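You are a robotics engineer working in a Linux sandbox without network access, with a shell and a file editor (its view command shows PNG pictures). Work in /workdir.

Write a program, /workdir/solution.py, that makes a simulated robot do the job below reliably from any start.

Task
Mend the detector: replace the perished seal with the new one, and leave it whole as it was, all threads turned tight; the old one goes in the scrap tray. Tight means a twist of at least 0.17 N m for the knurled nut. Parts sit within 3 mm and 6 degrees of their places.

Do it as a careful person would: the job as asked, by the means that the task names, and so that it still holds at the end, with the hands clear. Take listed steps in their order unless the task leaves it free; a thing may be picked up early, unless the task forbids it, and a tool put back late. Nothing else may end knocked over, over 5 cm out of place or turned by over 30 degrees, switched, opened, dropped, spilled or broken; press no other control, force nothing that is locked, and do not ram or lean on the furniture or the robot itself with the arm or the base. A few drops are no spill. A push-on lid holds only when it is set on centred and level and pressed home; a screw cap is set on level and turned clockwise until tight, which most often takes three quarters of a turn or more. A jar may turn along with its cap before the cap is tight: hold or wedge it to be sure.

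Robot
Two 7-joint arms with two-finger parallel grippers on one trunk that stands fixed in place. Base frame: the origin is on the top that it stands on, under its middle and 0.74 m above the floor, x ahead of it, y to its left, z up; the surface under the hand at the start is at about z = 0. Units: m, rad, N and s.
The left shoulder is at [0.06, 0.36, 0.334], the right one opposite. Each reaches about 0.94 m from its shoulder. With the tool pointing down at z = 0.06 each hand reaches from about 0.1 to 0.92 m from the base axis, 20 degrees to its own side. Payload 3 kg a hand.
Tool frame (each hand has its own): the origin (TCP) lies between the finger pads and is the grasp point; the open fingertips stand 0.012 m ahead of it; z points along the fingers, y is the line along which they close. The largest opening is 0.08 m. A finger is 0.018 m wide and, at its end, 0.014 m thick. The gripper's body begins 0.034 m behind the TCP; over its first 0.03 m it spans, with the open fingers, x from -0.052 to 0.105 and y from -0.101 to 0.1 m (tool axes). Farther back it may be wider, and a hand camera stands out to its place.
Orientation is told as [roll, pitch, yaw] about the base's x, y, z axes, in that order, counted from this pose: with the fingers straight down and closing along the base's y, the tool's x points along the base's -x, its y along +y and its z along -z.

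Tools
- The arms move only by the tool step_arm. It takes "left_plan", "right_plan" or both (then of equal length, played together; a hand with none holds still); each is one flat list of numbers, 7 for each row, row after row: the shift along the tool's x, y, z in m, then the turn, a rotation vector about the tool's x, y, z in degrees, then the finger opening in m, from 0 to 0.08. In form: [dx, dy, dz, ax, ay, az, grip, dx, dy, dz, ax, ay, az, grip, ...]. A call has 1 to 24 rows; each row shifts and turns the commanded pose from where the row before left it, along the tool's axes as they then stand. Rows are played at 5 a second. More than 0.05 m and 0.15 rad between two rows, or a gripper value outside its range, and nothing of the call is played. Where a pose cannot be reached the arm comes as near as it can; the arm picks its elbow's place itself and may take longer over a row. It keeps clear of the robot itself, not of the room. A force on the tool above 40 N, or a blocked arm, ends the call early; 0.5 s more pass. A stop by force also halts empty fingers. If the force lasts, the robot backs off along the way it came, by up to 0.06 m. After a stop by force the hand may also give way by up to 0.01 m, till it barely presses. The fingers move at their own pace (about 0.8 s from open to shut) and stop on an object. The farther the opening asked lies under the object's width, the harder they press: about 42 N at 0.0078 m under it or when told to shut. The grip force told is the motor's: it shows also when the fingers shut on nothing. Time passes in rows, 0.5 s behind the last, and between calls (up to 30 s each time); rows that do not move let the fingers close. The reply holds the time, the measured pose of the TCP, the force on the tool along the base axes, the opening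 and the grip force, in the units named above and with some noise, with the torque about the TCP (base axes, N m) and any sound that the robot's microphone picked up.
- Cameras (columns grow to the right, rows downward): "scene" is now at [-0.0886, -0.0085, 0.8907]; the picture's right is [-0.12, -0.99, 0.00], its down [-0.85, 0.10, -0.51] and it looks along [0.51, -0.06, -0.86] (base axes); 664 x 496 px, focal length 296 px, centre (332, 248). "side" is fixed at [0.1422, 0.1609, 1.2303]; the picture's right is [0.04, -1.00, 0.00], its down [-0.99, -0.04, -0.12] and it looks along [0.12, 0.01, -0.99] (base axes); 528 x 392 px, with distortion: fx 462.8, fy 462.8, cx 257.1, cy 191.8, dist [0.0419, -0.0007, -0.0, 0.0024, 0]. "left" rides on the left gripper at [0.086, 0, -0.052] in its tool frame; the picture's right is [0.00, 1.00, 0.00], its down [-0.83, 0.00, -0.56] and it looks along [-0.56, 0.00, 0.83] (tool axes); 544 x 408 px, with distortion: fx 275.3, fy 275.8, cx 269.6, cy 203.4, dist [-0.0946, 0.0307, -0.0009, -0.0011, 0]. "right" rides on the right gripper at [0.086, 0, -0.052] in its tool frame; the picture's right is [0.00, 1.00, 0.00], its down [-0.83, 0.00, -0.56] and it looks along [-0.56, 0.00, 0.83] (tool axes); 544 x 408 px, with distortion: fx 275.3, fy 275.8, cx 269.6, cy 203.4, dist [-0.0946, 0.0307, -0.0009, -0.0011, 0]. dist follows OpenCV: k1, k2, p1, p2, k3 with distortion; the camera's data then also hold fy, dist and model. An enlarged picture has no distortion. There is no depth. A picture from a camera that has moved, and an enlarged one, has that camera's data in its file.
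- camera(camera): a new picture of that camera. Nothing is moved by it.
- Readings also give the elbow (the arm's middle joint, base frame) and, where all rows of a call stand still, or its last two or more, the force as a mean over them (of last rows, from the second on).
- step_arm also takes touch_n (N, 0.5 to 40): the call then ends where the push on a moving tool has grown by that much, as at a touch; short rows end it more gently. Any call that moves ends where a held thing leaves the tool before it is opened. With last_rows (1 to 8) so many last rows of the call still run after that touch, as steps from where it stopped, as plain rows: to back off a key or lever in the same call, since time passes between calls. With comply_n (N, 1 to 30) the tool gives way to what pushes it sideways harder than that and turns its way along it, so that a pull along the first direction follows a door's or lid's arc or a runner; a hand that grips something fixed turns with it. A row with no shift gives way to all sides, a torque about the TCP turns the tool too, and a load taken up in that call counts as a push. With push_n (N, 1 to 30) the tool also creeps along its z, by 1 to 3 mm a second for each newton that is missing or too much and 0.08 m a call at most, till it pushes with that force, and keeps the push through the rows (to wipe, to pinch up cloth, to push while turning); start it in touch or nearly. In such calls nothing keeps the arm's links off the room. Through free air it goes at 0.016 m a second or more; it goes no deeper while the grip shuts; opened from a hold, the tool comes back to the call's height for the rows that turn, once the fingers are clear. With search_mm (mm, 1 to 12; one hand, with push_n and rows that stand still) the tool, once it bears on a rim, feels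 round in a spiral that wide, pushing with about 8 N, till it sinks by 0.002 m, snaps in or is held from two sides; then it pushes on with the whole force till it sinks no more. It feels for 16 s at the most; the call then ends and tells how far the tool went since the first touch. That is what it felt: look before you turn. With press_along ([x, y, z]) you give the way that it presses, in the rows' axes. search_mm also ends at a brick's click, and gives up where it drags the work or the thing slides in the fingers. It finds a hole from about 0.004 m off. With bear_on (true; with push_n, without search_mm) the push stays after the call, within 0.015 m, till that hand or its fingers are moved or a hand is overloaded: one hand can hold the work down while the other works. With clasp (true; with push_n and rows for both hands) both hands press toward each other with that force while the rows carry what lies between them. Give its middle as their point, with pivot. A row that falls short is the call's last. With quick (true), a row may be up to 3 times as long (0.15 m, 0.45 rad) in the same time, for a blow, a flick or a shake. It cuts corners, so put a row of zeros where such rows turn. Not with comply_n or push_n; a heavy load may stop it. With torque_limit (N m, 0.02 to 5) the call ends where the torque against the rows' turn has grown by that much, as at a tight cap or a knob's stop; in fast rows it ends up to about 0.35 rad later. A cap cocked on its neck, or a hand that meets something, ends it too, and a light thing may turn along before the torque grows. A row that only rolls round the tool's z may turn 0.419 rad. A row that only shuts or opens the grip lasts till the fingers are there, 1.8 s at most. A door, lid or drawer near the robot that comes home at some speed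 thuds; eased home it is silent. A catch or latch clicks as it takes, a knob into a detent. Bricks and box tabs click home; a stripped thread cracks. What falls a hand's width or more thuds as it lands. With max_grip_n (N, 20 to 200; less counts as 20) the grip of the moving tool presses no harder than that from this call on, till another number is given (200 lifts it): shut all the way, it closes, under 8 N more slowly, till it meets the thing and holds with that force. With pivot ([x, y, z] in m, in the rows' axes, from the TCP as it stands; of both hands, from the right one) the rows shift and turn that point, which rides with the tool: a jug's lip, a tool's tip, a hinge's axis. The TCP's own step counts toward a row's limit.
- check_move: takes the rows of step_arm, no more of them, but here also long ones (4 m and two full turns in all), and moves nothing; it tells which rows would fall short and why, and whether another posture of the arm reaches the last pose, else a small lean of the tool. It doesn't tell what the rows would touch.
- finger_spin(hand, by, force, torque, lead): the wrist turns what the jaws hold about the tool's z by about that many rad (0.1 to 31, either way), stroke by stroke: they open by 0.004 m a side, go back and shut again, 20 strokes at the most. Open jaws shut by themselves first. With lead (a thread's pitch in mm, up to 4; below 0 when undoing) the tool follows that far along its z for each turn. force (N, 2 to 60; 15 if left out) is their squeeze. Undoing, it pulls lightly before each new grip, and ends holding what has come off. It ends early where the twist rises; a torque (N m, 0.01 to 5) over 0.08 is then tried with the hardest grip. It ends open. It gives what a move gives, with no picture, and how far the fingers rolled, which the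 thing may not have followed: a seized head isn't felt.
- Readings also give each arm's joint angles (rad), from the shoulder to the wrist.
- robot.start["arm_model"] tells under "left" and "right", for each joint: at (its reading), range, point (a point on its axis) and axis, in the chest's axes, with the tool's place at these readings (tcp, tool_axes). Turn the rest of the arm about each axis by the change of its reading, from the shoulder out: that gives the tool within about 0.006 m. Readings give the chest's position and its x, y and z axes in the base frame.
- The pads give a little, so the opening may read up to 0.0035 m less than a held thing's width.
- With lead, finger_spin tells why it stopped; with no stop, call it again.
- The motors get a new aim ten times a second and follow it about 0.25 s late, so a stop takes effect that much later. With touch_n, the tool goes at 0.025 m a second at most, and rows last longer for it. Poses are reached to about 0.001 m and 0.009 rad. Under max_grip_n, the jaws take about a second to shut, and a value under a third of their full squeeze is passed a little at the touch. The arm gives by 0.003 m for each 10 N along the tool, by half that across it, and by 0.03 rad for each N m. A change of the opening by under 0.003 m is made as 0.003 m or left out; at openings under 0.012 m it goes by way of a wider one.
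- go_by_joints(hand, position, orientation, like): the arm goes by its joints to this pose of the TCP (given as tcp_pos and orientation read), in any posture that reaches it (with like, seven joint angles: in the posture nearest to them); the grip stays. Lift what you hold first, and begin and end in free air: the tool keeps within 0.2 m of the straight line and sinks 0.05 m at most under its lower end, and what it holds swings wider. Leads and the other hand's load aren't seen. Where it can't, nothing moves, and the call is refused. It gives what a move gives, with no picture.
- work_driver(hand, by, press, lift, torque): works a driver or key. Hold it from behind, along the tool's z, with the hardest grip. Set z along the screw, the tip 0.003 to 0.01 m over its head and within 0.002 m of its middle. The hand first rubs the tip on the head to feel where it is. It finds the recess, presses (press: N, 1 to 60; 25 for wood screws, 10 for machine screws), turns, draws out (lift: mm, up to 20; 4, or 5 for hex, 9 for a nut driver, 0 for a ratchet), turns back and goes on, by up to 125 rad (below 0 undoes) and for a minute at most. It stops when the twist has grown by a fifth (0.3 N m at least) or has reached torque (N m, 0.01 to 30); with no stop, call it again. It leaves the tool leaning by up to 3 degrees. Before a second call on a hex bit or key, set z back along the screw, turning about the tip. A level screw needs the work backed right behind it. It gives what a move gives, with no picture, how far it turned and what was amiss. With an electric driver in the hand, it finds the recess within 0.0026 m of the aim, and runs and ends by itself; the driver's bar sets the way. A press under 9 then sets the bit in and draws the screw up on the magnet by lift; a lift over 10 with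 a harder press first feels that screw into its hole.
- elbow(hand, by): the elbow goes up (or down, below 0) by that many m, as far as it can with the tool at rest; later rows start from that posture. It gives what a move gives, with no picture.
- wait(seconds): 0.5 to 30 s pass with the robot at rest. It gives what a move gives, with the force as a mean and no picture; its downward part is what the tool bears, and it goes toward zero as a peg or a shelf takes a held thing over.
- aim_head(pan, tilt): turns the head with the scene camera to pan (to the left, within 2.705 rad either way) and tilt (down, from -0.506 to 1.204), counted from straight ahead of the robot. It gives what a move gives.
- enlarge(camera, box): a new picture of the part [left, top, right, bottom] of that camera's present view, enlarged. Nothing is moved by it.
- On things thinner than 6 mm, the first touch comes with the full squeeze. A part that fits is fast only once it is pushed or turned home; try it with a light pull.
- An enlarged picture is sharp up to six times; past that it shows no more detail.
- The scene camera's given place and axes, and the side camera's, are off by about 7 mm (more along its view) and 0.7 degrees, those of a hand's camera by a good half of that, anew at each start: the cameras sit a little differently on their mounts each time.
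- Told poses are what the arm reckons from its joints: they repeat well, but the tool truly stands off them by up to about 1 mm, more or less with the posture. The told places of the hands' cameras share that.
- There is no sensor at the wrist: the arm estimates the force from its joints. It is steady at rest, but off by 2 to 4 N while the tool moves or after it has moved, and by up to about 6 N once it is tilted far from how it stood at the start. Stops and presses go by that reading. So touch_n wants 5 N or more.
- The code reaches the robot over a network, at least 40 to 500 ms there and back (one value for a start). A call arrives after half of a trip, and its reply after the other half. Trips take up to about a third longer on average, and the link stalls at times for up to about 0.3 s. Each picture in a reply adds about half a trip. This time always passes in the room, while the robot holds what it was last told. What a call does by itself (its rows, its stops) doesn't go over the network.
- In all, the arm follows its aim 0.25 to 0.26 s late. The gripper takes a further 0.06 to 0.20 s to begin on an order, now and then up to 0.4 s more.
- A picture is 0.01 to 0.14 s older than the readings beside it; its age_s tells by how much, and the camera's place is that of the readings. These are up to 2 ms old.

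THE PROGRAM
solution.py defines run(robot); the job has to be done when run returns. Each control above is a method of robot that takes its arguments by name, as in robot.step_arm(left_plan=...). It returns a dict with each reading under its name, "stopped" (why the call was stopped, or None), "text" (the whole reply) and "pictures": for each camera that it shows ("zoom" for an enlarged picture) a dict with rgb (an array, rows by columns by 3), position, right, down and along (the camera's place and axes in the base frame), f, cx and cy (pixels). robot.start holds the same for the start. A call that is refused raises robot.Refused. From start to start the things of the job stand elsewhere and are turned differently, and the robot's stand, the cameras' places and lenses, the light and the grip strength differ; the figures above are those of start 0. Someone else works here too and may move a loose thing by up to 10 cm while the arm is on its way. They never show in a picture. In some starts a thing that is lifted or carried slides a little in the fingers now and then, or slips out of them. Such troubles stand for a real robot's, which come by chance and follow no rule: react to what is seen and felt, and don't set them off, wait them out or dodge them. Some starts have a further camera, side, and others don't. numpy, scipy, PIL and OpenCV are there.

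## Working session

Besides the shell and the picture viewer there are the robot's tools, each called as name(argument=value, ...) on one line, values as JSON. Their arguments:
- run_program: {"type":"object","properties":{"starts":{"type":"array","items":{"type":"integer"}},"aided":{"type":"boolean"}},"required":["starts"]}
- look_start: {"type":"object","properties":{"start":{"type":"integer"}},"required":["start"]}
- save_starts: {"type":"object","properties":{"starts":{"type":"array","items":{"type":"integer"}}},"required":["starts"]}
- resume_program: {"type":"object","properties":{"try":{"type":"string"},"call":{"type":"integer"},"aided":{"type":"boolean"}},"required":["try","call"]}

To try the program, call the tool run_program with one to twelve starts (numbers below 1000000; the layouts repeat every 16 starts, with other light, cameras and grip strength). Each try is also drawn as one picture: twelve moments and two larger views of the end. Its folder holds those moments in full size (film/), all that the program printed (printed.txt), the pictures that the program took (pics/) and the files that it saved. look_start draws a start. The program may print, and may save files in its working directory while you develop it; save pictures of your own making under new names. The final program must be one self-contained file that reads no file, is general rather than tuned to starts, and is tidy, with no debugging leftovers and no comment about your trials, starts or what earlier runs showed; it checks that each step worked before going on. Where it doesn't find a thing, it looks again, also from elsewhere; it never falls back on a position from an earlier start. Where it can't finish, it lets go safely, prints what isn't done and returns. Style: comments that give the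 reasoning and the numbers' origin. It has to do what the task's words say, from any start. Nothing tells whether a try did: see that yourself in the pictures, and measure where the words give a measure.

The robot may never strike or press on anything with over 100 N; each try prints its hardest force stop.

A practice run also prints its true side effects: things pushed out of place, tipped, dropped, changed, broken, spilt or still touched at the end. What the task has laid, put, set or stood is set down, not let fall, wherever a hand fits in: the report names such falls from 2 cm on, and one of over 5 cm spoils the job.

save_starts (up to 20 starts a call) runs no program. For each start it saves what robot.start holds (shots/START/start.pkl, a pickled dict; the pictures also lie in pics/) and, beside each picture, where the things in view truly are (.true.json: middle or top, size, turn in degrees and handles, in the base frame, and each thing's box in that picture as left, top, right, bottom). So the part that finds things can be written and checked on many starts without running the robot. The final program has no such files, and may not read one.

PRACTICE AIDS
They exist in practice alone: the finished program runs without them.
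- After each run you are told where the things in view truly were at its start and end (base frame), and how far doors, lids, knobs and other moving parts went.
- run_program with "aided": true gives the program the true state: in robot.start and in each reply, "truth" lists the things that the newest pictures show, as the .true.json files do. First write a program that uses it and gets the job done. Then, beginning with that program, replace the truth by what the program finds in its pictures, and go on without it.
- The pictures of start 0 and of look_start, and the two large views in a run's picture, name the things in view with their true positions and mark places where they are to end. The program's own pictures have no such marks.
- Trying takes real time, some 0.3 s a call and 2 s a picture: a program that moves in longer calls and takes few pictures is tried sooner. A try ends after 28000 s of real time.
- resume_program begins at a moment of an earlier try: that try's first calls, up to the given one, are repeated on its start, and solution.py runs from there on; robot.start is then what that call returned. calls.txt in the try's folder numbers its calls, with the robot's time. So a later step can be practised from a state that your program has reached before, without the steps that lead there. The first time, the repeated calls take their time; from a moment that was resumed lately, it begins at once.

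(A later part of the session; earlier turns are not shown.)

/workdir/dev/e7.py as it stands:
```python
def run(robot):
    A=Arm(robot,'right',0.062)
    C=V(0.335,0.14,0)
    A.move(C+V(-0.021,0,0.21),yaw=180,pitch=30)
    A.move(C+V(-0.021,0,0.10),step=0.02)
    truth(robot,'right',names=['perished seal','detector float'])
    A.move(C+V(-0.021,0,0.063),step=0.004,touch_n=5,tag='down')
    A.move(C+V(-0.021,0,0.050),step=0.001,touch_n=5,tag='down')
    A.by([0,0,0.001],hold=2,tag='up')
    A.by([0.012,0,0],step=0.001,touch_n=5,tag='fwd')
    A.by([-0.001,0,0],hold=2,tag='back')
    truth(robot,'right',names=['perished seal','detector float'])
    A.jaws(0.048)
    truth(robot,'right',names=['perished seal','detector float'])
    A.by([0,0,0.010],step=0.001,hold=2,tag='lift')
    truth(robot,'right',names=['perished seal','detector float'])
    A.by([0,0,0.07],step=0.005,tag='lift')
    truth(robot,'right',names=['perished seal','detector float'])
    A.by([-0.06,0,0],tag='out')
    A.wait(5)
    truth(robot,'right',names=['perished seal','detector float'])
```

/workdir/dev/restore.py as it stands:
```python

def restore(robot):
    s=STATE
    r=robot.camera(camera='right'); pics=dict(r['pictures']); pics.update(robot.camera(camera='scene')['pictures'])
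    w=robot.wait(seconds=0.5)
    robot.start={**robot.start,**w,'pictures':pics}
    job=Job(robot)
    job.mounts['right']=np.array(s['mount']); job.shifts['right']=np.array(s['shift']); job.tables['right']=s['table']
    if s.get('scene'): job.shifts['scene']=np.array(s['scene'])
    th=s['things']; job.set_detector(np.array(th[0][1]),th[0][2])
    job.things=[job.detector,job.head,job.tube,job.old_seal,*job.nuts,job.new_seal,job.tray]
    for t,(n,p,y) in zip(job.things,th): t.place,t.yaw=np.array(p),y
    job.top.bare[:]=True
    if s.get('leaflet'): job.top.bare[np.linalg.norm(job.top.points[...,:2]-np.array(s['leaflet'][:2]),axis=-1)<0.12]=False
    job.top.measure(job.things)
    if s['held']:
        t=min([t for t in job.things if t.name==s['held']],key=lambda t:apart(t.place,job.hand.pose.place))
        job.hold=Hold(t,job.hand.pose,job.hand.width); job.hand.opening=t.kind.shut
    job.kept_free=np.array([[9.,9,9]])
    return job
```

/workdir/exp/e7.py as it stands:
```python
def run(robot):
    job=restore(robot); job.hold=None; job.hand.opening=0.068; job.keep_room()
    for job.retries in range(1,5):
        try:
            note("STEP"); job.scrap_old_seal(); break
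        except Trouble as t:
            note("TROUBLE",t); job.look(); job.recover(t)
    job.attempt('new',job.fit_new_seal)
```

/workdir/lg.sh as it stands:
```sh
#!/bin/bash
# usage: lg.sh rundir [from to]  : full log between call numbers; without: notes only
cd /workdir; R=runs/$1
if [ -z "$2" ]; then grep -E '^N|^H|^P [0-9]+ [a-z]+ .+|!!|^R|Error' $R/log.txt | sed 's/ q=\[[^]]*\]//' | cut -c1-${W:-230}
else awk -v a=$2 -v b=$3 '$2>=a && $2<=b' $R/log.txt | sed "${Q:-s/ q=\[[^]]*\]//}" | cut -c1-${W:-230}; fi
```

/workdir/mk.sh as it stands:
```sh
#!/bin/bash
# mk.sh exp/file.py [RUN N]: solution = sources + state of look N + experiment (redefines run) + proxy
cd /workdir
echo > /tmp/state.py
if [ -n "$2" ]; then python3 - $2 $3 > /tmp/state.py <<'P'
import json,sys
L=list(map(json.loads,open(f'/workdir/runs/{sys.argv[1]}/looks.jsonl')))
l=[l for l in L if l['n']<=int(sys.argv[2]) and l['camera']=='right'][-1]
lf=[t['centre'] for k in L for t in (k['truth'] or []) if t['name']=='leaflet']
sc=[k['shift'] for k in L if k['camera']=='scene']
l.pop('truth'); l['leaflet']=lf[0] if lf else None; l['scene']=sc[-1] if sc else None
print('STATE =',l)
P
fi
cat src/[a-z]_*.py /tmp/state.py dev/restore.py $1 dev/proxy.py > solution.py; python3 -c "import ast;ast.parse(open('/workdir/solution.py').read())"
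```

```bash
cd /workdir && ./lg.sh 042_start18 | cut -c1-200 | grep -v worth; ./mk.sh exp/e7.py 041_start25 168
```

```text
P 1 right float[184 189 73] seal[247 27 6] tube[410 115 40] gasket[410 115 82] head[435 -10 21]y-92 nut[360 65 8] nut[335 115 8] old[179 196 88]t58 tray[235 -208 4]y-103 tray[235 -208 11]y-103
N 5 t=436.5 STEP
P 16 right float[184 190 73] old[179 196 88]t57
N 18 t=463.5 sideways [0.1924 0.1806 0.0622] -52
N 23 t=479.6 TROUBLE the perished seal is no longer on its seat
N 29 t=495.4 STEP
N 36 t=502.6 search perished seal (([0.5154 0.108  0.    ] 0.47796166) ([0.5727 0.0371 0.    ] 0.45999303) ([ 0.5019 -0.405   0.    ] 0.45653236))
N 40 t=511.2 moved? scrap tray [ 0.234 -0.208  0.   ] [ 0.246 -0.192  0.   ] 0.9782607 0
P 42 right tray[235 -208 11]y-103
N 42 t=515.2 close perished seal [0.5154 0.108  0.    ] ()
m 45 t=520.4 4 [529.1 81.1 222.9] [0.3 2.3 172.6] F[1.2 0.3 -0.2] Mz=-0.11 w=55.2 gf=0.1  !! stopped in row 4 (right hand): the force on the tool passed its limit at 47 N (the readings are from after 
N 45 t=520.4 TROUBLE stopped in row 4 (right hand): the force on the tool passed its limit at 47 N (the readings are from after the stop); the commanded pose is now the measured one
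N 48 t=526.6 STEP
m 50 t=529.5 6 [534.9 22.4 360.7] [0.1 0.1 96.5] F[0.5 -0.5 -0.3] Mz=0.16 w=55.2 gf=0.1  !! stopped in row 6 (right hand): the force on the tool passed its limit at 40 N (the readings are from after t
N 50 t=529.5 TROUBLE stopped in row 6 (right hand): the force on the tool passed its limit at 40 N (the readings are from after the stop); the commanded pose is now the measured one
N 53 t=533.9 STEP
m 55 t=537.0 6 [534.8 22.2 360.1] [0.4 0.7 96.3] F[-3.4 -2.0 0.8] Mz=-0.20 w=55.2 gf=0.1  !! stopped in row 6 (right hand): the force on the tool passed its limit at 46 N (the readings are from after 
N 55 t=537.0 TROUBLE stopped in row 6 (right hand): the force on the tool passed its limit at 46 N (the readings are from after the stop); the commanded pose is now the measured one
N 58 t=541.2 STEP new
P 62 right tray[235 -208 11]y-103
N 64 t=549.1 close new seal [0.2454 0.027  0.    ] (([0.2475 0.0267 0.    ] 0 0.9913 ))
N 76 t=573.3 TROUBLE the hand met something on the way down to the seal's seat
P 77 right seal[185 191 110]t1 old[180 196 88]t57
H 77 seal [-0.0 0.3 0.6] tilt 1 w 52.5
N 80 t=584.2 STEP new
P 86 right seal[35 165 213]t1
H 86 seal [0.2 -0.7 3.4] tilt 1 w 37.8
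N 86 t=591.7 park new seal [0.035  0.1651 0.0145] 137.7
N 92 t=606.2 above new seal -0.0021
P 96 right seal[35 165 6] tray[235 -208 11]y-103
N 96 t=610.6 close new seal [0.035  0.1651 0.    ] (([0.0351 0.1647 0.    ] 0 0.9739 ))
N 108 t=634.8 TROUBLE the hand met something on the way down to the seal's seat
P 109 right float[185 190 73] seal[185 191 115]t1
H 109 seal [-0.4 -0.0 -2.4] tilt 1 w 37.8
N 112 t=644.9 STEP new
P 118 right seal[35 165 219]t1 old[179 196 88]t57
H 118 seal [-0.5 0.3 -2.5] tilt 1 w 37.2
N 118 t=652.2 park new seal [0.035  0.1651 0.0145] 137.7
N 121 t=661.5 above new seal -0.002
P 125 right seal[35 166 6] tray[235 -208 11]y-103
N 125 t=666.0 close new seal [0.035  0.1651 0.    ] (([0.0351 0.1657 0.    ] 0 0.9826 ))
N 139 t=693.5 TROUBLE the hand met something on the way down to the seal's seat
P 140 right seal[185 191 110] old[179 195 88]t57
H 140 seal [-0.7 0.1 -0.5] tilt 0 w 51.6
m 141 t=695.8 20 [185.2 190.3 132.1] [-0.5 -0.1 129.1] F[0.9 0.8 0.4] Mz=-0.05 w=37.2 gf=2.5 {'touch_n': 15} !! stopped in row 3 (right hand): the held thing left the tool; the commanded pose is now t
N 145 t=710.9 STEP new
P 151 right seal[35 165 215]t2
H 151 seal [-0.1 0.4 0.6] tilt 2 w 37.2
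N 151 t=718.4 park new seal [0.035  0.1651 0.0145] 137.7
N 154 t=727.0 above new seal 0.0016
P 158 right seal[34 166 6] tray[235 -208 11]y-103
N 158 t=731.5 close new seal [0.035  0.1651 0.    ] (([0.0347 0.166  0.    ] 0 1 ))
N 170 t=755.3 TROUBLE the hand met something on the way down to the seal's seat
P 171 right float[186 191 73] seal[186 190 113]t2
H 171 seal [1.5 -0.2 4.5] tilt 2 w 35.1
m 172 t=757.3 18 [184.7 189.8 136.7] [0.1 0.0 128.8] F[-0.4 1.6 0.3] Mz=-0.09 w=37.2 gf=2.5 {'touch_n': 15} !! stopped in row 3 (right hand): the held thing left the tool; the commanded pose is now th
N 176 t=772.0 STEP new
P 182 right seal[37 164 211]t3
H 182 seal [1.4 -0.3 5.8] tilt 3 w 37.2
N 182 t=779.5 park new seal [0.035  0.1651 0.0145] 137.7
N 190 t=797.5 above new seal -0.0018
P 194 right seal[37 163 6] tray[235 -208 11]y-103
N 194 t=802.1 close new seal [0.035  0.1651 0.    ] (([0.0372 0.1632 0.    ] 0 0.9826 ))
N 207 t=827.0 TROUBLE the hand met something on the way down to the seal's seat
P 208 right float[185 190 73] seal[185 191 110] old[179 194 88]t57
H 208 seal [-0.2 -0.2 6.0] tilt 0 w 51.3
m 209 t=829.2 19 [185.0 190.4 139.5] [-0.1 -0.1 129.0] F[0.2 0.5 -0.9] Mz=-0.05 w=37.2 gf=0.1 {'touch_n': 15} !! stopped in row 4 (right hand): the held thing left the tool; the commanded pose is now 
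```

resume_program(try="041_start25", call=172, aided=true)

```text
start 25: the program ran to its end; ended at 761 s after 364 calls; force stops 0; side effects: none; picture: runs/043_start25/film.png
truly, at the start (base frame, m): seal middle [0.167, -0.024, 0.006], turned -51.0 degrees; sight tube middle [0.135, 0.14, 0.094], turned -90.0 degrees; vent head middle [0.135, 0.14, 0.164], turned -90.0 degrees; knurled nut middle [0.135, 0.181, 0.163], turned -90.0 degrees; knurled nut middle [0.135, 0.099, 0.163], turned -90.0 degrees; perished seal middle [0.135, 0.14, 0.048], turned -90.0 degrees; scrap tray top [0.166, -0.179, 0.004], turned -68.0 degrees; leaflet middle [0.364, 0.443, 0.133], turned -107.0 degrees
truly, at the end (base frame, m): detector float middle [0.136, 0.141, 0.073], turned -90.0 degrees; seal middle [0.138, 0.143, 0.072], turned -83.0 degrees; sight tube middle [0.334, -0.086, 0.04], turned -77.0 degrees; top gasket middle [0.334, -0.086, 0.082], turned -77.0 degrees; vent head middle [0.386, 0.015, 0.021], turned -116.0 degrees; knurled nut middle [0.285, 0.015, 0.008], turned 118.0 degrees; knurled nut middle [0.284, 0.091, 0.008], turned 120.0 degrees; perished seal middle [0.136, 0.142, 0.06], turned -138.0 degrees; scrap tray top [0.166, -0.179, 0.004], turned -68.0 degrees; scrap tray middle [0.166, -0.179, 0.011], turned -68.0 degrees; leaflet middle [0.364, 0.443, 0.133], turned -108.0 degrees
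new: the new seal does not lie on its seat
new: the new seal does not lie on its seat
new: the new seal does not lie on its seat
new: the new seal does not lie on its seat
new: the new seal does not lie on its seat
```

```bash
cd /workdir && ./lg.sh 043_start25 | cut -c1-200 | grep -v worth
```

```text
P 1 right float[135 140 73] seal[167 -24 6] tube[334 -86 40] gasket[334 -86 82] head[386 15 21]y-116 nut[285 15 8] nut[284 91 8] old[133 138 60]t23 tray[166 -179 4]y-68 tray[166 -179 11]y-68
N 5 t=374.5 STEP
N 19 t=396.5 sideways [0.1424 0.1307 0.0622] -52.03
m 27 t=417.1 20 [143.2 130.9 116.8] [-0.4 74.1 -52.7] F[-1.6 -1.8 -4.0] Mz=0.01 w=34.7 gf=0.7 {'touch_n': 15} !! stopped in row 14 (right hand): the held thing left the tool; the commanded pose is now
N 27 t=417.1 TROUBLE a part has slipped out of the fingers
P 28 right float[136 140 73] old[131 136 89]t51
H 28 perished seal [-23.6 -6.5 10.2] tilt 51 w 34.7
N 32 t=428.2 STEP
P 43 right old[133 136 87]t49
N 45 t=448.9 sideways [0.1424 0.1307 0.0552] -52.03
N 50 t=464.1 TROUBLE the perished seal is no longer on its seat
N 56 t=478.1 STEP
N 63 t=483.0 search perished seal (([ 0.2352 -0.4489  0.    ] 0.592032) ([0.1576 0.3274 0.    ] 0.5424127) ([0.3027 0.0203 0.    ] 0.53927666) ([0.188 0.405 0.   ] 0.51765746))
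N 109 t=496.5 close perished seal [0.3027 0.0203 0.    ] ()
N 157 t=514.8 search perished seal (([ 0.1249 -0.0894  0.    ] 0.41966426) ([0.1272 0.0304 0.    ] 0.51714575) ([0.3331 0.0101 0.    ] 0.5087658) ([0.1104 0.2632 0.    ] 0.48959082) ([0.1576 0.3105 0.
N 164 t=523.7 close perished seal [0.1272 0.0304 0.    ] ()
N 226 t=539.7 search perished seal (([0.489  0.4173 0.    ] 0.4225238) ([0.4647 0.2801 0.    ] 0.45351517) ([0.134  0.0304 0.    ] 0.44042337) ([ 0.4377 -0.0101  0.    ] 0.41433966))
m 231 t=547.3 6 [465.2 280.6 108.9] [-0.1 -0.1 117.6] F[0.4 -0.4 -1.1] Mz=0.11 w=55.4 gf=0.1  !! stopped in row 6 (right hand): the arm was blocked (forearm on something outside); the commanded pose i
N 231 t=547.3 TROUBLE stopped in row 6 (right hand): the arm was blocked (forearm on something outside); the commanded pose is now the measured one
m 233 t=552.6 22 [465.4 280.6 214.0] [0.0 -0.1 117.7] F[0.0 -1.0 -1.3] Mz=0.05 w=55.4 gf=0.1 {'touch_n': 15}  !! ['the right forearm leant on something, up to 8 N']
N 235 t=557.7 STEP
m 240 t=564.4 6 [465.8 282.0 108.7] [-0.1 -0.3 117.6] F[-0.4 0.6 -0.2] Mz=-0.04 w=55.4 gf=0.1  !! stopped in row 6 (right hand): the arm was blocked (forearm on something outside); the commanded pose 
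N 240 t=564.4 TROUBLE stopped in row 6 (right hand): the arm was blocked (forearm on something outside); the commanded pose is now the measured one
m 242 t=569.7 22 [465.5 281.2 214.2] [0.1 -0.2 117.7] F[-0.4 0.8 -2.0] Mz=0.06 w=55.4 gf=0.1 {'touch_n': 15}  !! ['the right forearm leant on something, up to 8 N']
N 244 t=574.8 STEP new
P 248 right tray[166 -179 11]y-68
N 250 t=581.6 close new seal [ 0.1644 -0.0236  0.    ] (([ 0.1679 -0.0232  0.    ] 0 1 ))
P 273 right float[136 141 73] seal[136 141 74]t20 old[137 142 60]t23
N 273 t=622.2 sits new seal [8.5807 5.4366 0.    ] 0 0.4101 0.6498
N 273 t=622.2 TROUBLE the new seal does not lie on its seat
N 277 t=627.6 STEP new
N 280 t=631.5 sits new seal [4.4915 7.6397 0.    ] 0 0.4259 0.5806
P 295 right seal[138 143 72]t23
N 295 t=655.9 sits new seal [2.7525 5.4828 0.    ] 0 0.2973 0.4437
N 295 t=655.9 TROUBLE the new seal does not lie on its seat
N 299 t=661.4 STEP new
N 302 t=665.3 sits new seal [5.563  8.6863 0.    ] 0 0.406 0.6281
P 317 right float[136 141 73]t1 seal[138 143 73]t24 old[137 142 60]t24
N 317 t=689.7 sits new seal [3.1147 6.2393 0.    ] 0 0.3209 0.4581
N 317 t=689.7 TROUBLE the new seal does not lie on its seat
N 321 t=695.1 STEP new
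N 324 t=699.0 sits new seal [5.4896 8.5365 0.    ] 0 0.3949 0.6101
P 339 right float[136 141 73] seal[138 143 73]t23 old[137 142 60]t23
N 339 t=723.0 sits new seal [4.2455 5.5777 0.    ] 0 0.2772 0.4607
N 339 t=723.0 TROUBLE the new seal does not lie on its seat
N 342 t=727.5 STEP new
N 345 t=731.5 sits new seal [5.8404 8.0065 0.    ] 0 0.3387 0.6196
P 361 right seal[138 143 72]t21 old[136 142 60]t21
N 361 t=756.3 sits new seal [2.5353 5.7527 0.    ] 0 0.3012 0.4076
N 361 t=756.3 TROUBLE the new seal does not lie on its seat
```

```bash
cd /workdir && wc -l src/*.py && cat src/a_parts.py && cat src/b_seeing.py
```

```text
  184 src/a_parts.py
  214 src/b_seeing.py
  309 src/c_moving.py
  844 src/d_job.py
 1551 total
"""Change the foam detector's seal with the right arm.

Order of work: nuts off, vent head off, sight tube (with its gasket) off, perished seal
into the scrap tray, new seal on, tube on, head on, nuts on and tight.

Lengths are in m and angles in degrees. The parts' sizes were measured on the parts, the
hand's are from the robot's description. Where things are comes from the pictures alone.
"""
import contextlib
from dataclasses import dataclass, field, replace

import cv2
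import numpy as np
from scipy.optimize import least_squares
from scipy.spatial.transform import Rotation

UP = np.array([0.0, 0.0, 1.0])
DOWNWARD = np.diag([-1.0, 1.0, -1.0])       # the tool's axes at roll = pitch = yaw = 0


def heading(yaw):
    """The level unit vector at this angle from the base's x."""
    return np.array([np.cos(np.radians(yaw)), np.sin(np.radians(yaw)), 0.0])


def turned(roll=0.0, pitch=0.0, yaw=0.0):
    return Rotation.from_euler("xyz", [roll, pitch, yaw], degrees=True).as_matrix()


def at_height(place, z):
    return np.array([place[0], place[1], z])


def apart(a, b):
    """The level distance between two places."""
    return float(np.hypot(a[0] - b[0], a[1] - b[1]))


def nearest_angle(angle, to, period=360):
    return angle + period * np.round((to - angle) / period)


def grid(centre, half, cell, z):
    """A level square of points, rows along y and columns along x."""
    steps = np.arange(-round(half / cell), round(half / cell) + 1) * cell
    x, y = np.meshgrid(centre[0] + steps, centre[1] + steps)
    return np.stack([x, y, np.full_like(x, z)], axis=-1)


def ramp(value, low, high):
    return np.clip((value - low) / (high - low), 0, 1)


# ------------------------------------------------------------------------- the parts

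STUD = 0.041                                # each stud's distance from the detector's axis
STUD_TOP = 0.170
FLOAT_TOP = 0.104
TRAY_FLOOR = 0.004


def circle(radius, z, x=0.0, side=False, count=48):
    """Edge points as rows of (place, tangent, normal of the face that shows the edge)."""
    out = np.array([heading(a) for a in np.arange(count) * 360 / count])
    return np.stack([radius * out + [x, 0, z], np.cross(UP, out),
                     out if side else 0 * out + UP], axis=1)


def rectangle(length, width, z, side=False, corner=0.002):
    rows = []
    for yaw in (0, 90, 180, 270):
        reach, half = (length / 2, width / 2) if yaw % 180 == 0 else (width / 2, length / 2)
        out, along = heading(yaw), heading(yaw + 90)
        rows += [[reach * out + s * along + z * UP, along, out if side else UP]
                 for s in np.linspace(corner - half, half - corner, 24)]
    return np.array(rows)


def ring(inner, outer):
    return lambda x, y: (np.hypot(x, y) >= inner) & (np.hypot(x, y) <= outer)


def border(length, width, inner, outer):
    """The strip that lies between two distances outside a rectangle (inside it below 0)."""
    def test(x, y):
        beyond = np.maximum(abs(x) - length / 2, abs(y) - width / 2)
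        return (beyond >= inner) & (beyond <= outer)
    return test


@dataclass(frozen=True, eq=False)
class Kind:
    """What a thing looks like and how it is held; its origin is the middle of its foot."""
    radius: float               # of a circle round it
    height: float
    colour: str                 # of its top face
    face_z: float               # that face's height
    face: object                # (x, y) -> where the colour is
    around: object              # (x, y) -> where it is not
    edges: np.ndarray
    round: bool = True
    soft: bool = False
    seat: float = 0.0           # the height of its foot in the whole detector
    hold_z: float = 0.0         # the TCP's height over its foot
    width: float = 0.0          # what the opening reads when it is held
    shut: float = 0.0           # the opening asked to hold it
    opening: float = 0.0        # the opening that passes it


def _brass_tops(x, y, grow=0.0):
    return (np.hypot(abs(x) - STUD, y) < 0.011 + grow) | (np.hypot(x, y) < 0.007 + grow)


def _tipped(edges, pitch, shift):
    rows = edges @ turned(pitch=pitch).T
    rows[:, 0] += shift
    return rows


# The fingertips stand 0.012 ahead of the TCP, so hold_z of 0.013 and more keeps them off
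# the face that the part stands on. Rigid parts are asked 5 to 8 mm under their width.
NUT = Kind(0.0125, 0.016, "brass", 0.016, ring(0.005, 0.011), ring(0.021, 0.027),
           np.concatenate([circle(0.0122, 0.016), circle(0.0037, 0.016, count=32)]),
           seat=0.155, hold_z=0.0165, width=0.024, shut=0.019, opening=0.042)
# A nut that has fallen may lie with its hub up, or on its side with the hub along its yaw.
NUT_OVER = replace(NUT, edges=np.concatenate([circle(0.0122, 0.011), circle(0.0075, 0.016, count=32),
                                              circle(0.0037, 0.016, count=32)]))
_KNURL = np.concatenate([circle(0.0122, 0.005, side=True), circle(0.0122, 0.016, side=True)])
NUT_ON_SIDE = replace(NUT, round=False, height=0.024, edges=np.concatenate(
    [_tipped(np.concatenate([NUT.edges, _KNURL]), -90, [0.0105, 0, 0.012]),
     _tipped(NUT_OVER.edges, 90, [-0.0055, 0, 0.012])]))
FALLEN = (NUT_OVER, NUT_ON_SIDE)
HEAD = Kind(0.060, 0.042, "grey", 0.012,
            lambda x, y: border(0.108, 0.052, -1, -0.003)(x, y) & (np.hypot(x, y) > 0.02),
            border(0.108, 0.052, 0.008, 0.018),
            np.concatenate([rectangle(0.108, 0.052, 0.012), rectangle(0.108, 0.052, 0, True),
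                            circle(0.0038, 0.012, STUD, count=16),
                            circle(0.0038, 0.012, -STUD, count=16),
                            circle(0.0078, 0.0415, count=32)]),
            round=False, seat=0.143, hold_z=0.013, width=0.0515, shut=0.044, opening=0.072)
# The tube is held well under its loose gasket, with the palm 0.006 over that.
TUBE = Kind(0.025, 0.089, "red", 0.089, ring(0.014, 0.024), ring(0.036, 0.044),
            np.concatenate([circle(0.025, 0.089), circle(0.013, 0.089),
                            circle(0.025, 0.080, side=True), circle(0.025, 0, side=True)]),
            seat=0.054, hold_z=0.061, width=0.0496, shut=0.044, opening=0.072)
_RING_EDGES = np.concatenate([circle(0.027, 0.012), circle(0.021, 0.012),
                              circle(0.027, 0, side=True)])
# A seal squashes to an oval. At these openings it pushes back with 3 N, enough to carry it,
# and its hole stays wide enough to find the float's domed top.
NEW_SEAL = Kind(0.027, 0.012, "blue", 0.012, ring(0.021, 0.027),
                lambda x, y: ring(0, 0.009)(x, y) | ring(0.038, 0.044)(x, y), _RING_EDGES,
                soft=True, seat=0.042, hold_z=0.0145, width=0.0365, shut=0.037, opening=0.072)
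OLD_SEAL = Kind(0.027, 0.012, "tan", 0.012, NEW_SEAL.face, NEW_SEAL.around, _RING_EDGES,
                soft=True, seat=0.042, hold_z=0.0145, width=0.0363, shut=0.036, opening=0.068)
TRAY = Kind(0.089, 0.022, "grey", 0.018, border(0.140, 0.110, -1, -0.006),
            border(0.140, 0.110, 0.008, 0.022), rectangle(0.140, 0.110, 0.022, corner=0.012),
            round=False)
# The whole detector shows as three brass discs in a row on the black head.
DETECTOR = Kind(0.060, 0.185, "brass", 0.174, _brass_tops,
                lambda x, y: border(0.108, 0.052, -1, 0.004)(x, y) & ~_brass_tops(x, y, 0.007),
                np.concatenate([circle(r, 0.171, x, count=32) for r in (0.0122, 0.0037)
                                for x in (STUD, -STUD)] + [circle(0.0078, 0.1845, count=32)]),
                round=False)


@dataclass(eq=False)
class Thing:
    name: str
    kind: Kind
    place: np.ndarray = field(default_factory=lambda: np.zeros(3))
    yaw: float = 0.0
    score: float = 0.0          # how well it matched in the picture, 0 to 1
    home: np.ndarray = None     # a part's place in the whole detector

    @property
    def on_detector(self):
        return self.place[2] > 0.03

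    def face_points(self):
        """Points all over its top face."""
        x, y, _ = grid((0, 0), self.kind.radius, self.kind.radius / 12, 0).reshape(-1, 3).T
        face = np.outer(x, heading(self.yaw)) + np.outer(y, heading(self.yaw + 90))
        return face[self.kind.face(x, y)] + self.place + self.kind.face_z * UP


# ---------------------------------------------------------------------------- seeing

def sample(image, pixels):
    """The image's values at an array of (column, row), zero outside it."""
    flat = pixels.reshape(-1, 2).astype(np.float32)
    padded = np.pad(flat, ((0, -len(flat) % 1024), (0, 0))).reshape(-1, 1024, 2)  # remap's limit
    values = cv2.remap(image, padded, None, cv2.INTER_LINEAR)
    return values.reshape(-1, *image.shape[2:])[:len(flat)].reshape(
        pixels.shape[:-1] + image.shape[2:])


class View:
    """One picture without distortion, with its camera."""

    def __init__(self, picture, table=None):
        self.told_axes = Rotation.from_matrix(
            np.array([picture[k] for k in ("right", "down", "along")], float)).as_matrix()
        self.told_place = np.array(picture["position"], float)
        self.focal, self.middle = picture["f"], np.array([picture["cx"], picture["cy"]])
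        self.set_mount(np.zeros(6))
        rgb = cv2.GaussianBlur(np.asarray(picture["rgb"], np.float32), (0, 0), 0.8)
        # Ratios of the channels do not change with shade. Edges are judged on a flatter
        # logarithm, since the grain would rule in the dark.
        logs = np.log(rgb + 2)
        self.warm, self.gold = logs[..., 0] - logs[..., 1], logs[..., 1] - logs[..., 2]
        self.light = logs[..., 1]
        self.tones = np.log(rgb + 15)
        self.open = np.ones(rgb.shape[:2], np.float32)      # 0 where the fingers are
        self.table = table                                  # the bare top's warm, gold, light

    def set_mount(self, mount, shift=0.0):
        """Correct the told camera by its mount's error, a shift and a turn (rad) in its own
        axes, and by a shift in the base frame."""
        self.axes = Rotation.from_rotvec(mount[3:]).as_matrix() @ self.told_axes
        self.place = self.told_place + mount[:3] @ self.told_axes + shift

    def pixel(self, points):
        local = (points - self.place) @ self.axes.T
        return self.middle + self.focal * local[..., :2] / np.maximum(local[..., 2:], 1e-3)

    def hide(self, corners):
        hull = cv2.convexHull(np.clip(self.pixel(corners), -4000, 4000).astype(np.int32))
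        cv2.fillConvexPoly(self.open, hull, 0.0)

    def learn_table(self):
        """Most of what lies in front of the robot is bare top, so the median is its colour."""
        pixels = self.pixel(grid((0.33, 0), 0.3, 0.01, 0))
        seen = pixels[sample(self.open, pixels) > 0.99]
        self.table = [np.median(sample(m, seen)) for m in (self.warm, self.gold, self.light)]

    def colour(self, name):
        """How surely each pixel has this colour. The bounds leave room for a camera's cast
        (about 0.1 in warm and gold) and for brass that glare has washed out."""
        warm, gold = self.warm - self.table[0], self.gold - self.table[1]
        blue = ramp(-self.warm - self.gold, 0.3, 0.7)
        not_orange = ramp(self.warm, 0.72, 0.58)
        return {
            "blue": lambda: blue,
            "red": lambda: ramp(self.warm - self.gold, 0.4, 0.7),
            "orange": lambda: ramp(self.gold, 0.5, 0.8) * (1 - not_orange),
            "brass": lambda: ramp(self.gold - self.warm, 0.15, 0.4) * not_orange,
            "tan": lambda: ramp(gold, 0.04, 0.12) * ramp(gold, 0.6, 0.45) * not_orange,
            "grey": lambda: ramp(-warm - gold, 0.1, 0.26) * (1 - blue),
            "table": lambda: (ramp(np.hypot(warm, 0.7 * gold), 0.22, 0.14)
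                              * ramp(self.light - self.table[2], 0.85, 0.7)),
        }[name]().astype(np.float32)

    def share(self, name, points):
        """The share of these points that has this colour; up to half may be out of view."""
        pixels = self.pixel(points)
        seen = sample(self.open, pixels)
        return float((sample(self.colour(name), pixels) * seen).mean() / max(seen.mean(), 0.5))

    def spot(self, kind, near, reach, foot=0.0, count=4):
        """Where within reach the colours suit a thing that stands on this height, best
        first: the picture is redrawn from above at the height of the thing's top face."""
        cell = min(0.004, kind.radius / 8)
        points = grid(near, reach + kind.radius + 0.03, cell, foot + kind.face_z)
        pixels = self.pixel(points)
        seen = (sample(self.open, pixels) > 0.99).astype(np.float32)
        painted = sample(self.colour(kind.colour), pixels) * seen
        stamp = grid((0, 0), kind.radius + 0.022, cell, 0)
        yaws = [0] if kind.round else np.arange(0, 180, 7.5)
        scores = []
        for yaw in yaws:
            x, y = stamp @ heading(yaw), stamp @ heading(yaw + 90)
            means = []
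            for region in (kind.face(x, y), kind.around(x, y)):
                kernel = (region / region.sum()).astype(np.float32)
                means.append(cv2.filter2D(painted, -1, kernel)
                             / np.maximum(cv2.filter2D(seen, -1, kernel), 0.75))
            scores.append(means[0] - means[1])
        best, which = np.max(scores, axis=0), np.argmax(scores, axis=0)
        found = []
        while len(found) < count and best.max() > 0.35:
            at = np.unravel_index(best.argmax(), best.shape)
            if apart(points[at], near) < reach:
                found.append(Thing("", kind, at_height(points[at], foot), yaws[which[at]], best[at]))
            best[np.linalg.norm(points - points[at], axis=-1) < kind.radius * 1.2] = 0
        return found

    def contrast(self, pixels, across, step):
        """How much the tones change over two steps across an edge."""
        change = sample(self.tones, pixels + step * across) - sample(self.tones, pixels - step * across)
        return np.linalg.norm(change, axis=-1)

    def fit(self, edges, place, axes, spans, frame=np.eye(3)):
        """Lay a thing's edges on the picture's, starting from this place and these axes.

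        spans tells how far it may lie off along and about the frame's axes (0: not at all).
        Gives the six offsets found and the share of the edges that the picture bears out.
        """
        spans = np.array(spans, float)
        free = np.flatnonzero(spans)

        def posed(offsets, points):
            turn = frame @ Rotation.from_rotvec(offsets[..., 3:], degrees=True).as_matrix() @ frame.T
            return (points @ np.swapaxes(turn @ axes, -1, -2)
                    + (place + offsets[..., :3] @ frame.T)[..., None, :])

        def visible(offsets):
            points, ahead, out = (posed(offsets, edges[:, 0] + e)
                                  for e in (0, 1e-4 * edges[:, 1], edges[:, 2]))
            pixels = self.pixel(points)
            across = (self.pixel(ahead) - pixels) @ [[0, 1], [-1, 0]]
            across /= np.linalg.norm(across, axis=1, keepdims=True) + 1e-12
            keep = ((np.sum((out - points) * (self.place - points), axis=1) > 0)
                    & (sample(self.open, pixels) > 0.99))
            return edges[keep, 0], pixels[keep], across[keep]

        offsets = np.zeros(6)
        points, pixels, across = visible(offsets)
        if len(points) < 24:
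            return offsets, 0.0
        # First try the whole range, in steps that move the edges by 2.5 pixels.
        rates = [np.abs(np.sum((self.pixel(posed(np.eye(6)[i] * spans[i] / 100, points)) - pixels)
                               * across, axis=1)).mean() * 100 for i in free]
        steps = [np.linspace(-1, 1, 1 + 2 * int(np.clip(r / 2.0, 1, 14))) for r in rates]
        trials = np.zeros((np.prod([len(s) for s in steps]), 6))
        trials[:, free] = np.stack(np.meshgrid(*steps), axis=-1).reshape(-1, len(free)) * spans[free]
        strength = self.contrast(self.pixel(posed(trials, points[::2])), across[::2], 2.5)
        offsets = trials[np.mean(strength / (strength + 0.3), axis=1).argmax()]
        # Then draw each edge point to the nearest strong edge, over an ever shorter way.
        for way in (5.0, 3.0, 2.0):
            points, pixels, across = visible(offsets)
            if len(points) < 24:
                return offsets, 0.0
            slides = np.linspace(-1.5, 1.5, 31) * way
            strength = self.contrast(pixels[:, None] + slides[:, None] * across[:, None],
                                     across[:, None], 1.0)
            best = (strength * np.exp(-0.5 * (slides / way) ** 2)).argmax(axis=1)
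            weight = ramp(strength[np.arange(len(best)), best], 0.06, 0.2)

            def misses(values):
                offsets[free] = values * spans[free]
                moved = np.sum((self.pixel(posed(offsets, points)) - pixels) * across, axis=1)
                return np.r_[(moved - slides[best]) * weight, 0.3 * values]

            miss = misses(least_squares(misses, offsets[free] / spans[free], loss="cauchy").x)
        return offsets, float(np.mean(weight * (abs(miss[:len(weight)]) < 1.5 * weight + 1e-9)))

    def refine(self, thing, span=0.008, turn=8.0):
        """The thing as its edges place it, taken to stand level on the same height."""
        offsets, score = self.fit(thing.kind.edges, thing.place, turned(yaw=thing.yaw),
                                  [span, span, 0, 0, 0, 0 if thing.kind.round else turn])
        return Thing(thing.name, thing.kind, thing.place + offsets[:3], thing.yaw + offsets[5], score)

    def refine_nut(self, seen):
        """How a loose nut lies: the way up that puts its hole on a dark spot, else on its side.
        The hole has a fifth of the face's light at most, 1.5 on the logarithm."""
        def hole_shows(nut):
            hole, face = (sample(self.light, self.pixel(nut.place + circle(r, NUT.height)[:, 0]))
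                          for r in (0.0018, 0.0058))
            return np.median(face) - np.median(hole) > 0.9

        ways = [nut for nut in (self.refine(replace(seen, kind=kind)) for kind in (NUT, NUT_OVER))
                if hole_shows(nut)]
        ways = ways or [self.refine(replace(seen, kind=NUT_ON_SIDE, yaw=yaw), 0.012)
                        for yaw in range(0, 360, 15)]
        return max(ways, key=lambda nut: nut.score)


def calibrate(views, detector):
    """The hand camera's mounting error and the detector's place and yaw, from pictures of the
    two nuts taken from different sides and heights: a camera error turns with the hand,
    the nuts do not. Also gives the misfit in pixels."""
    sightings = []
    for view in views:
        view.set_mount(np.zeros(6))
        rough = view.spot(DETECTOR, detector.place, 0.03, count=1)
        if not rough:
            continue
        whole = view.refine(rough[0], 0.006, 5)
        along = heading(nearest_angle(whole.yaw, detector.yaw, 180))
        for side in (-1, 1):
            nut = view.refine(Thing("", NUT, whole.place + side * STUD * along + NUT.seat * UP), 0.004)
            if nut.score > 0.45:
                sightings.append((view, side, view.pixel(nut.place + NUT.height * UP)))
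    if len(sightings) < 8:
        return np.zeros(6), detector.place, detector.yaw, np.inf

    def misses(x):
        out = [x[:3] / 0.008, x[3:6] / 0.014]       # the told spread, 4 mm and 0.4 degrees, as 0.5 px
        for view, side, pixel in sightings:
            view.set_mount(x[:6])
            top = at_height(x[6:8], NUT.seat + NUT.height) + side * STUD * heading(x[8])
            out.append(view.pixel(top) - pixel)
        return np.concatenate(out)

    best = least_squares(misses, np.r_[np.zeros(6), detector.place[:2], detector.yaw],
                         loss="soft_l1", x_scale=[1e-3] * 8 + [1]).x
    return best[:6], at_height(best[6:8], 0), best[8], float(np.median(abs(misses(best)[6:])))
```

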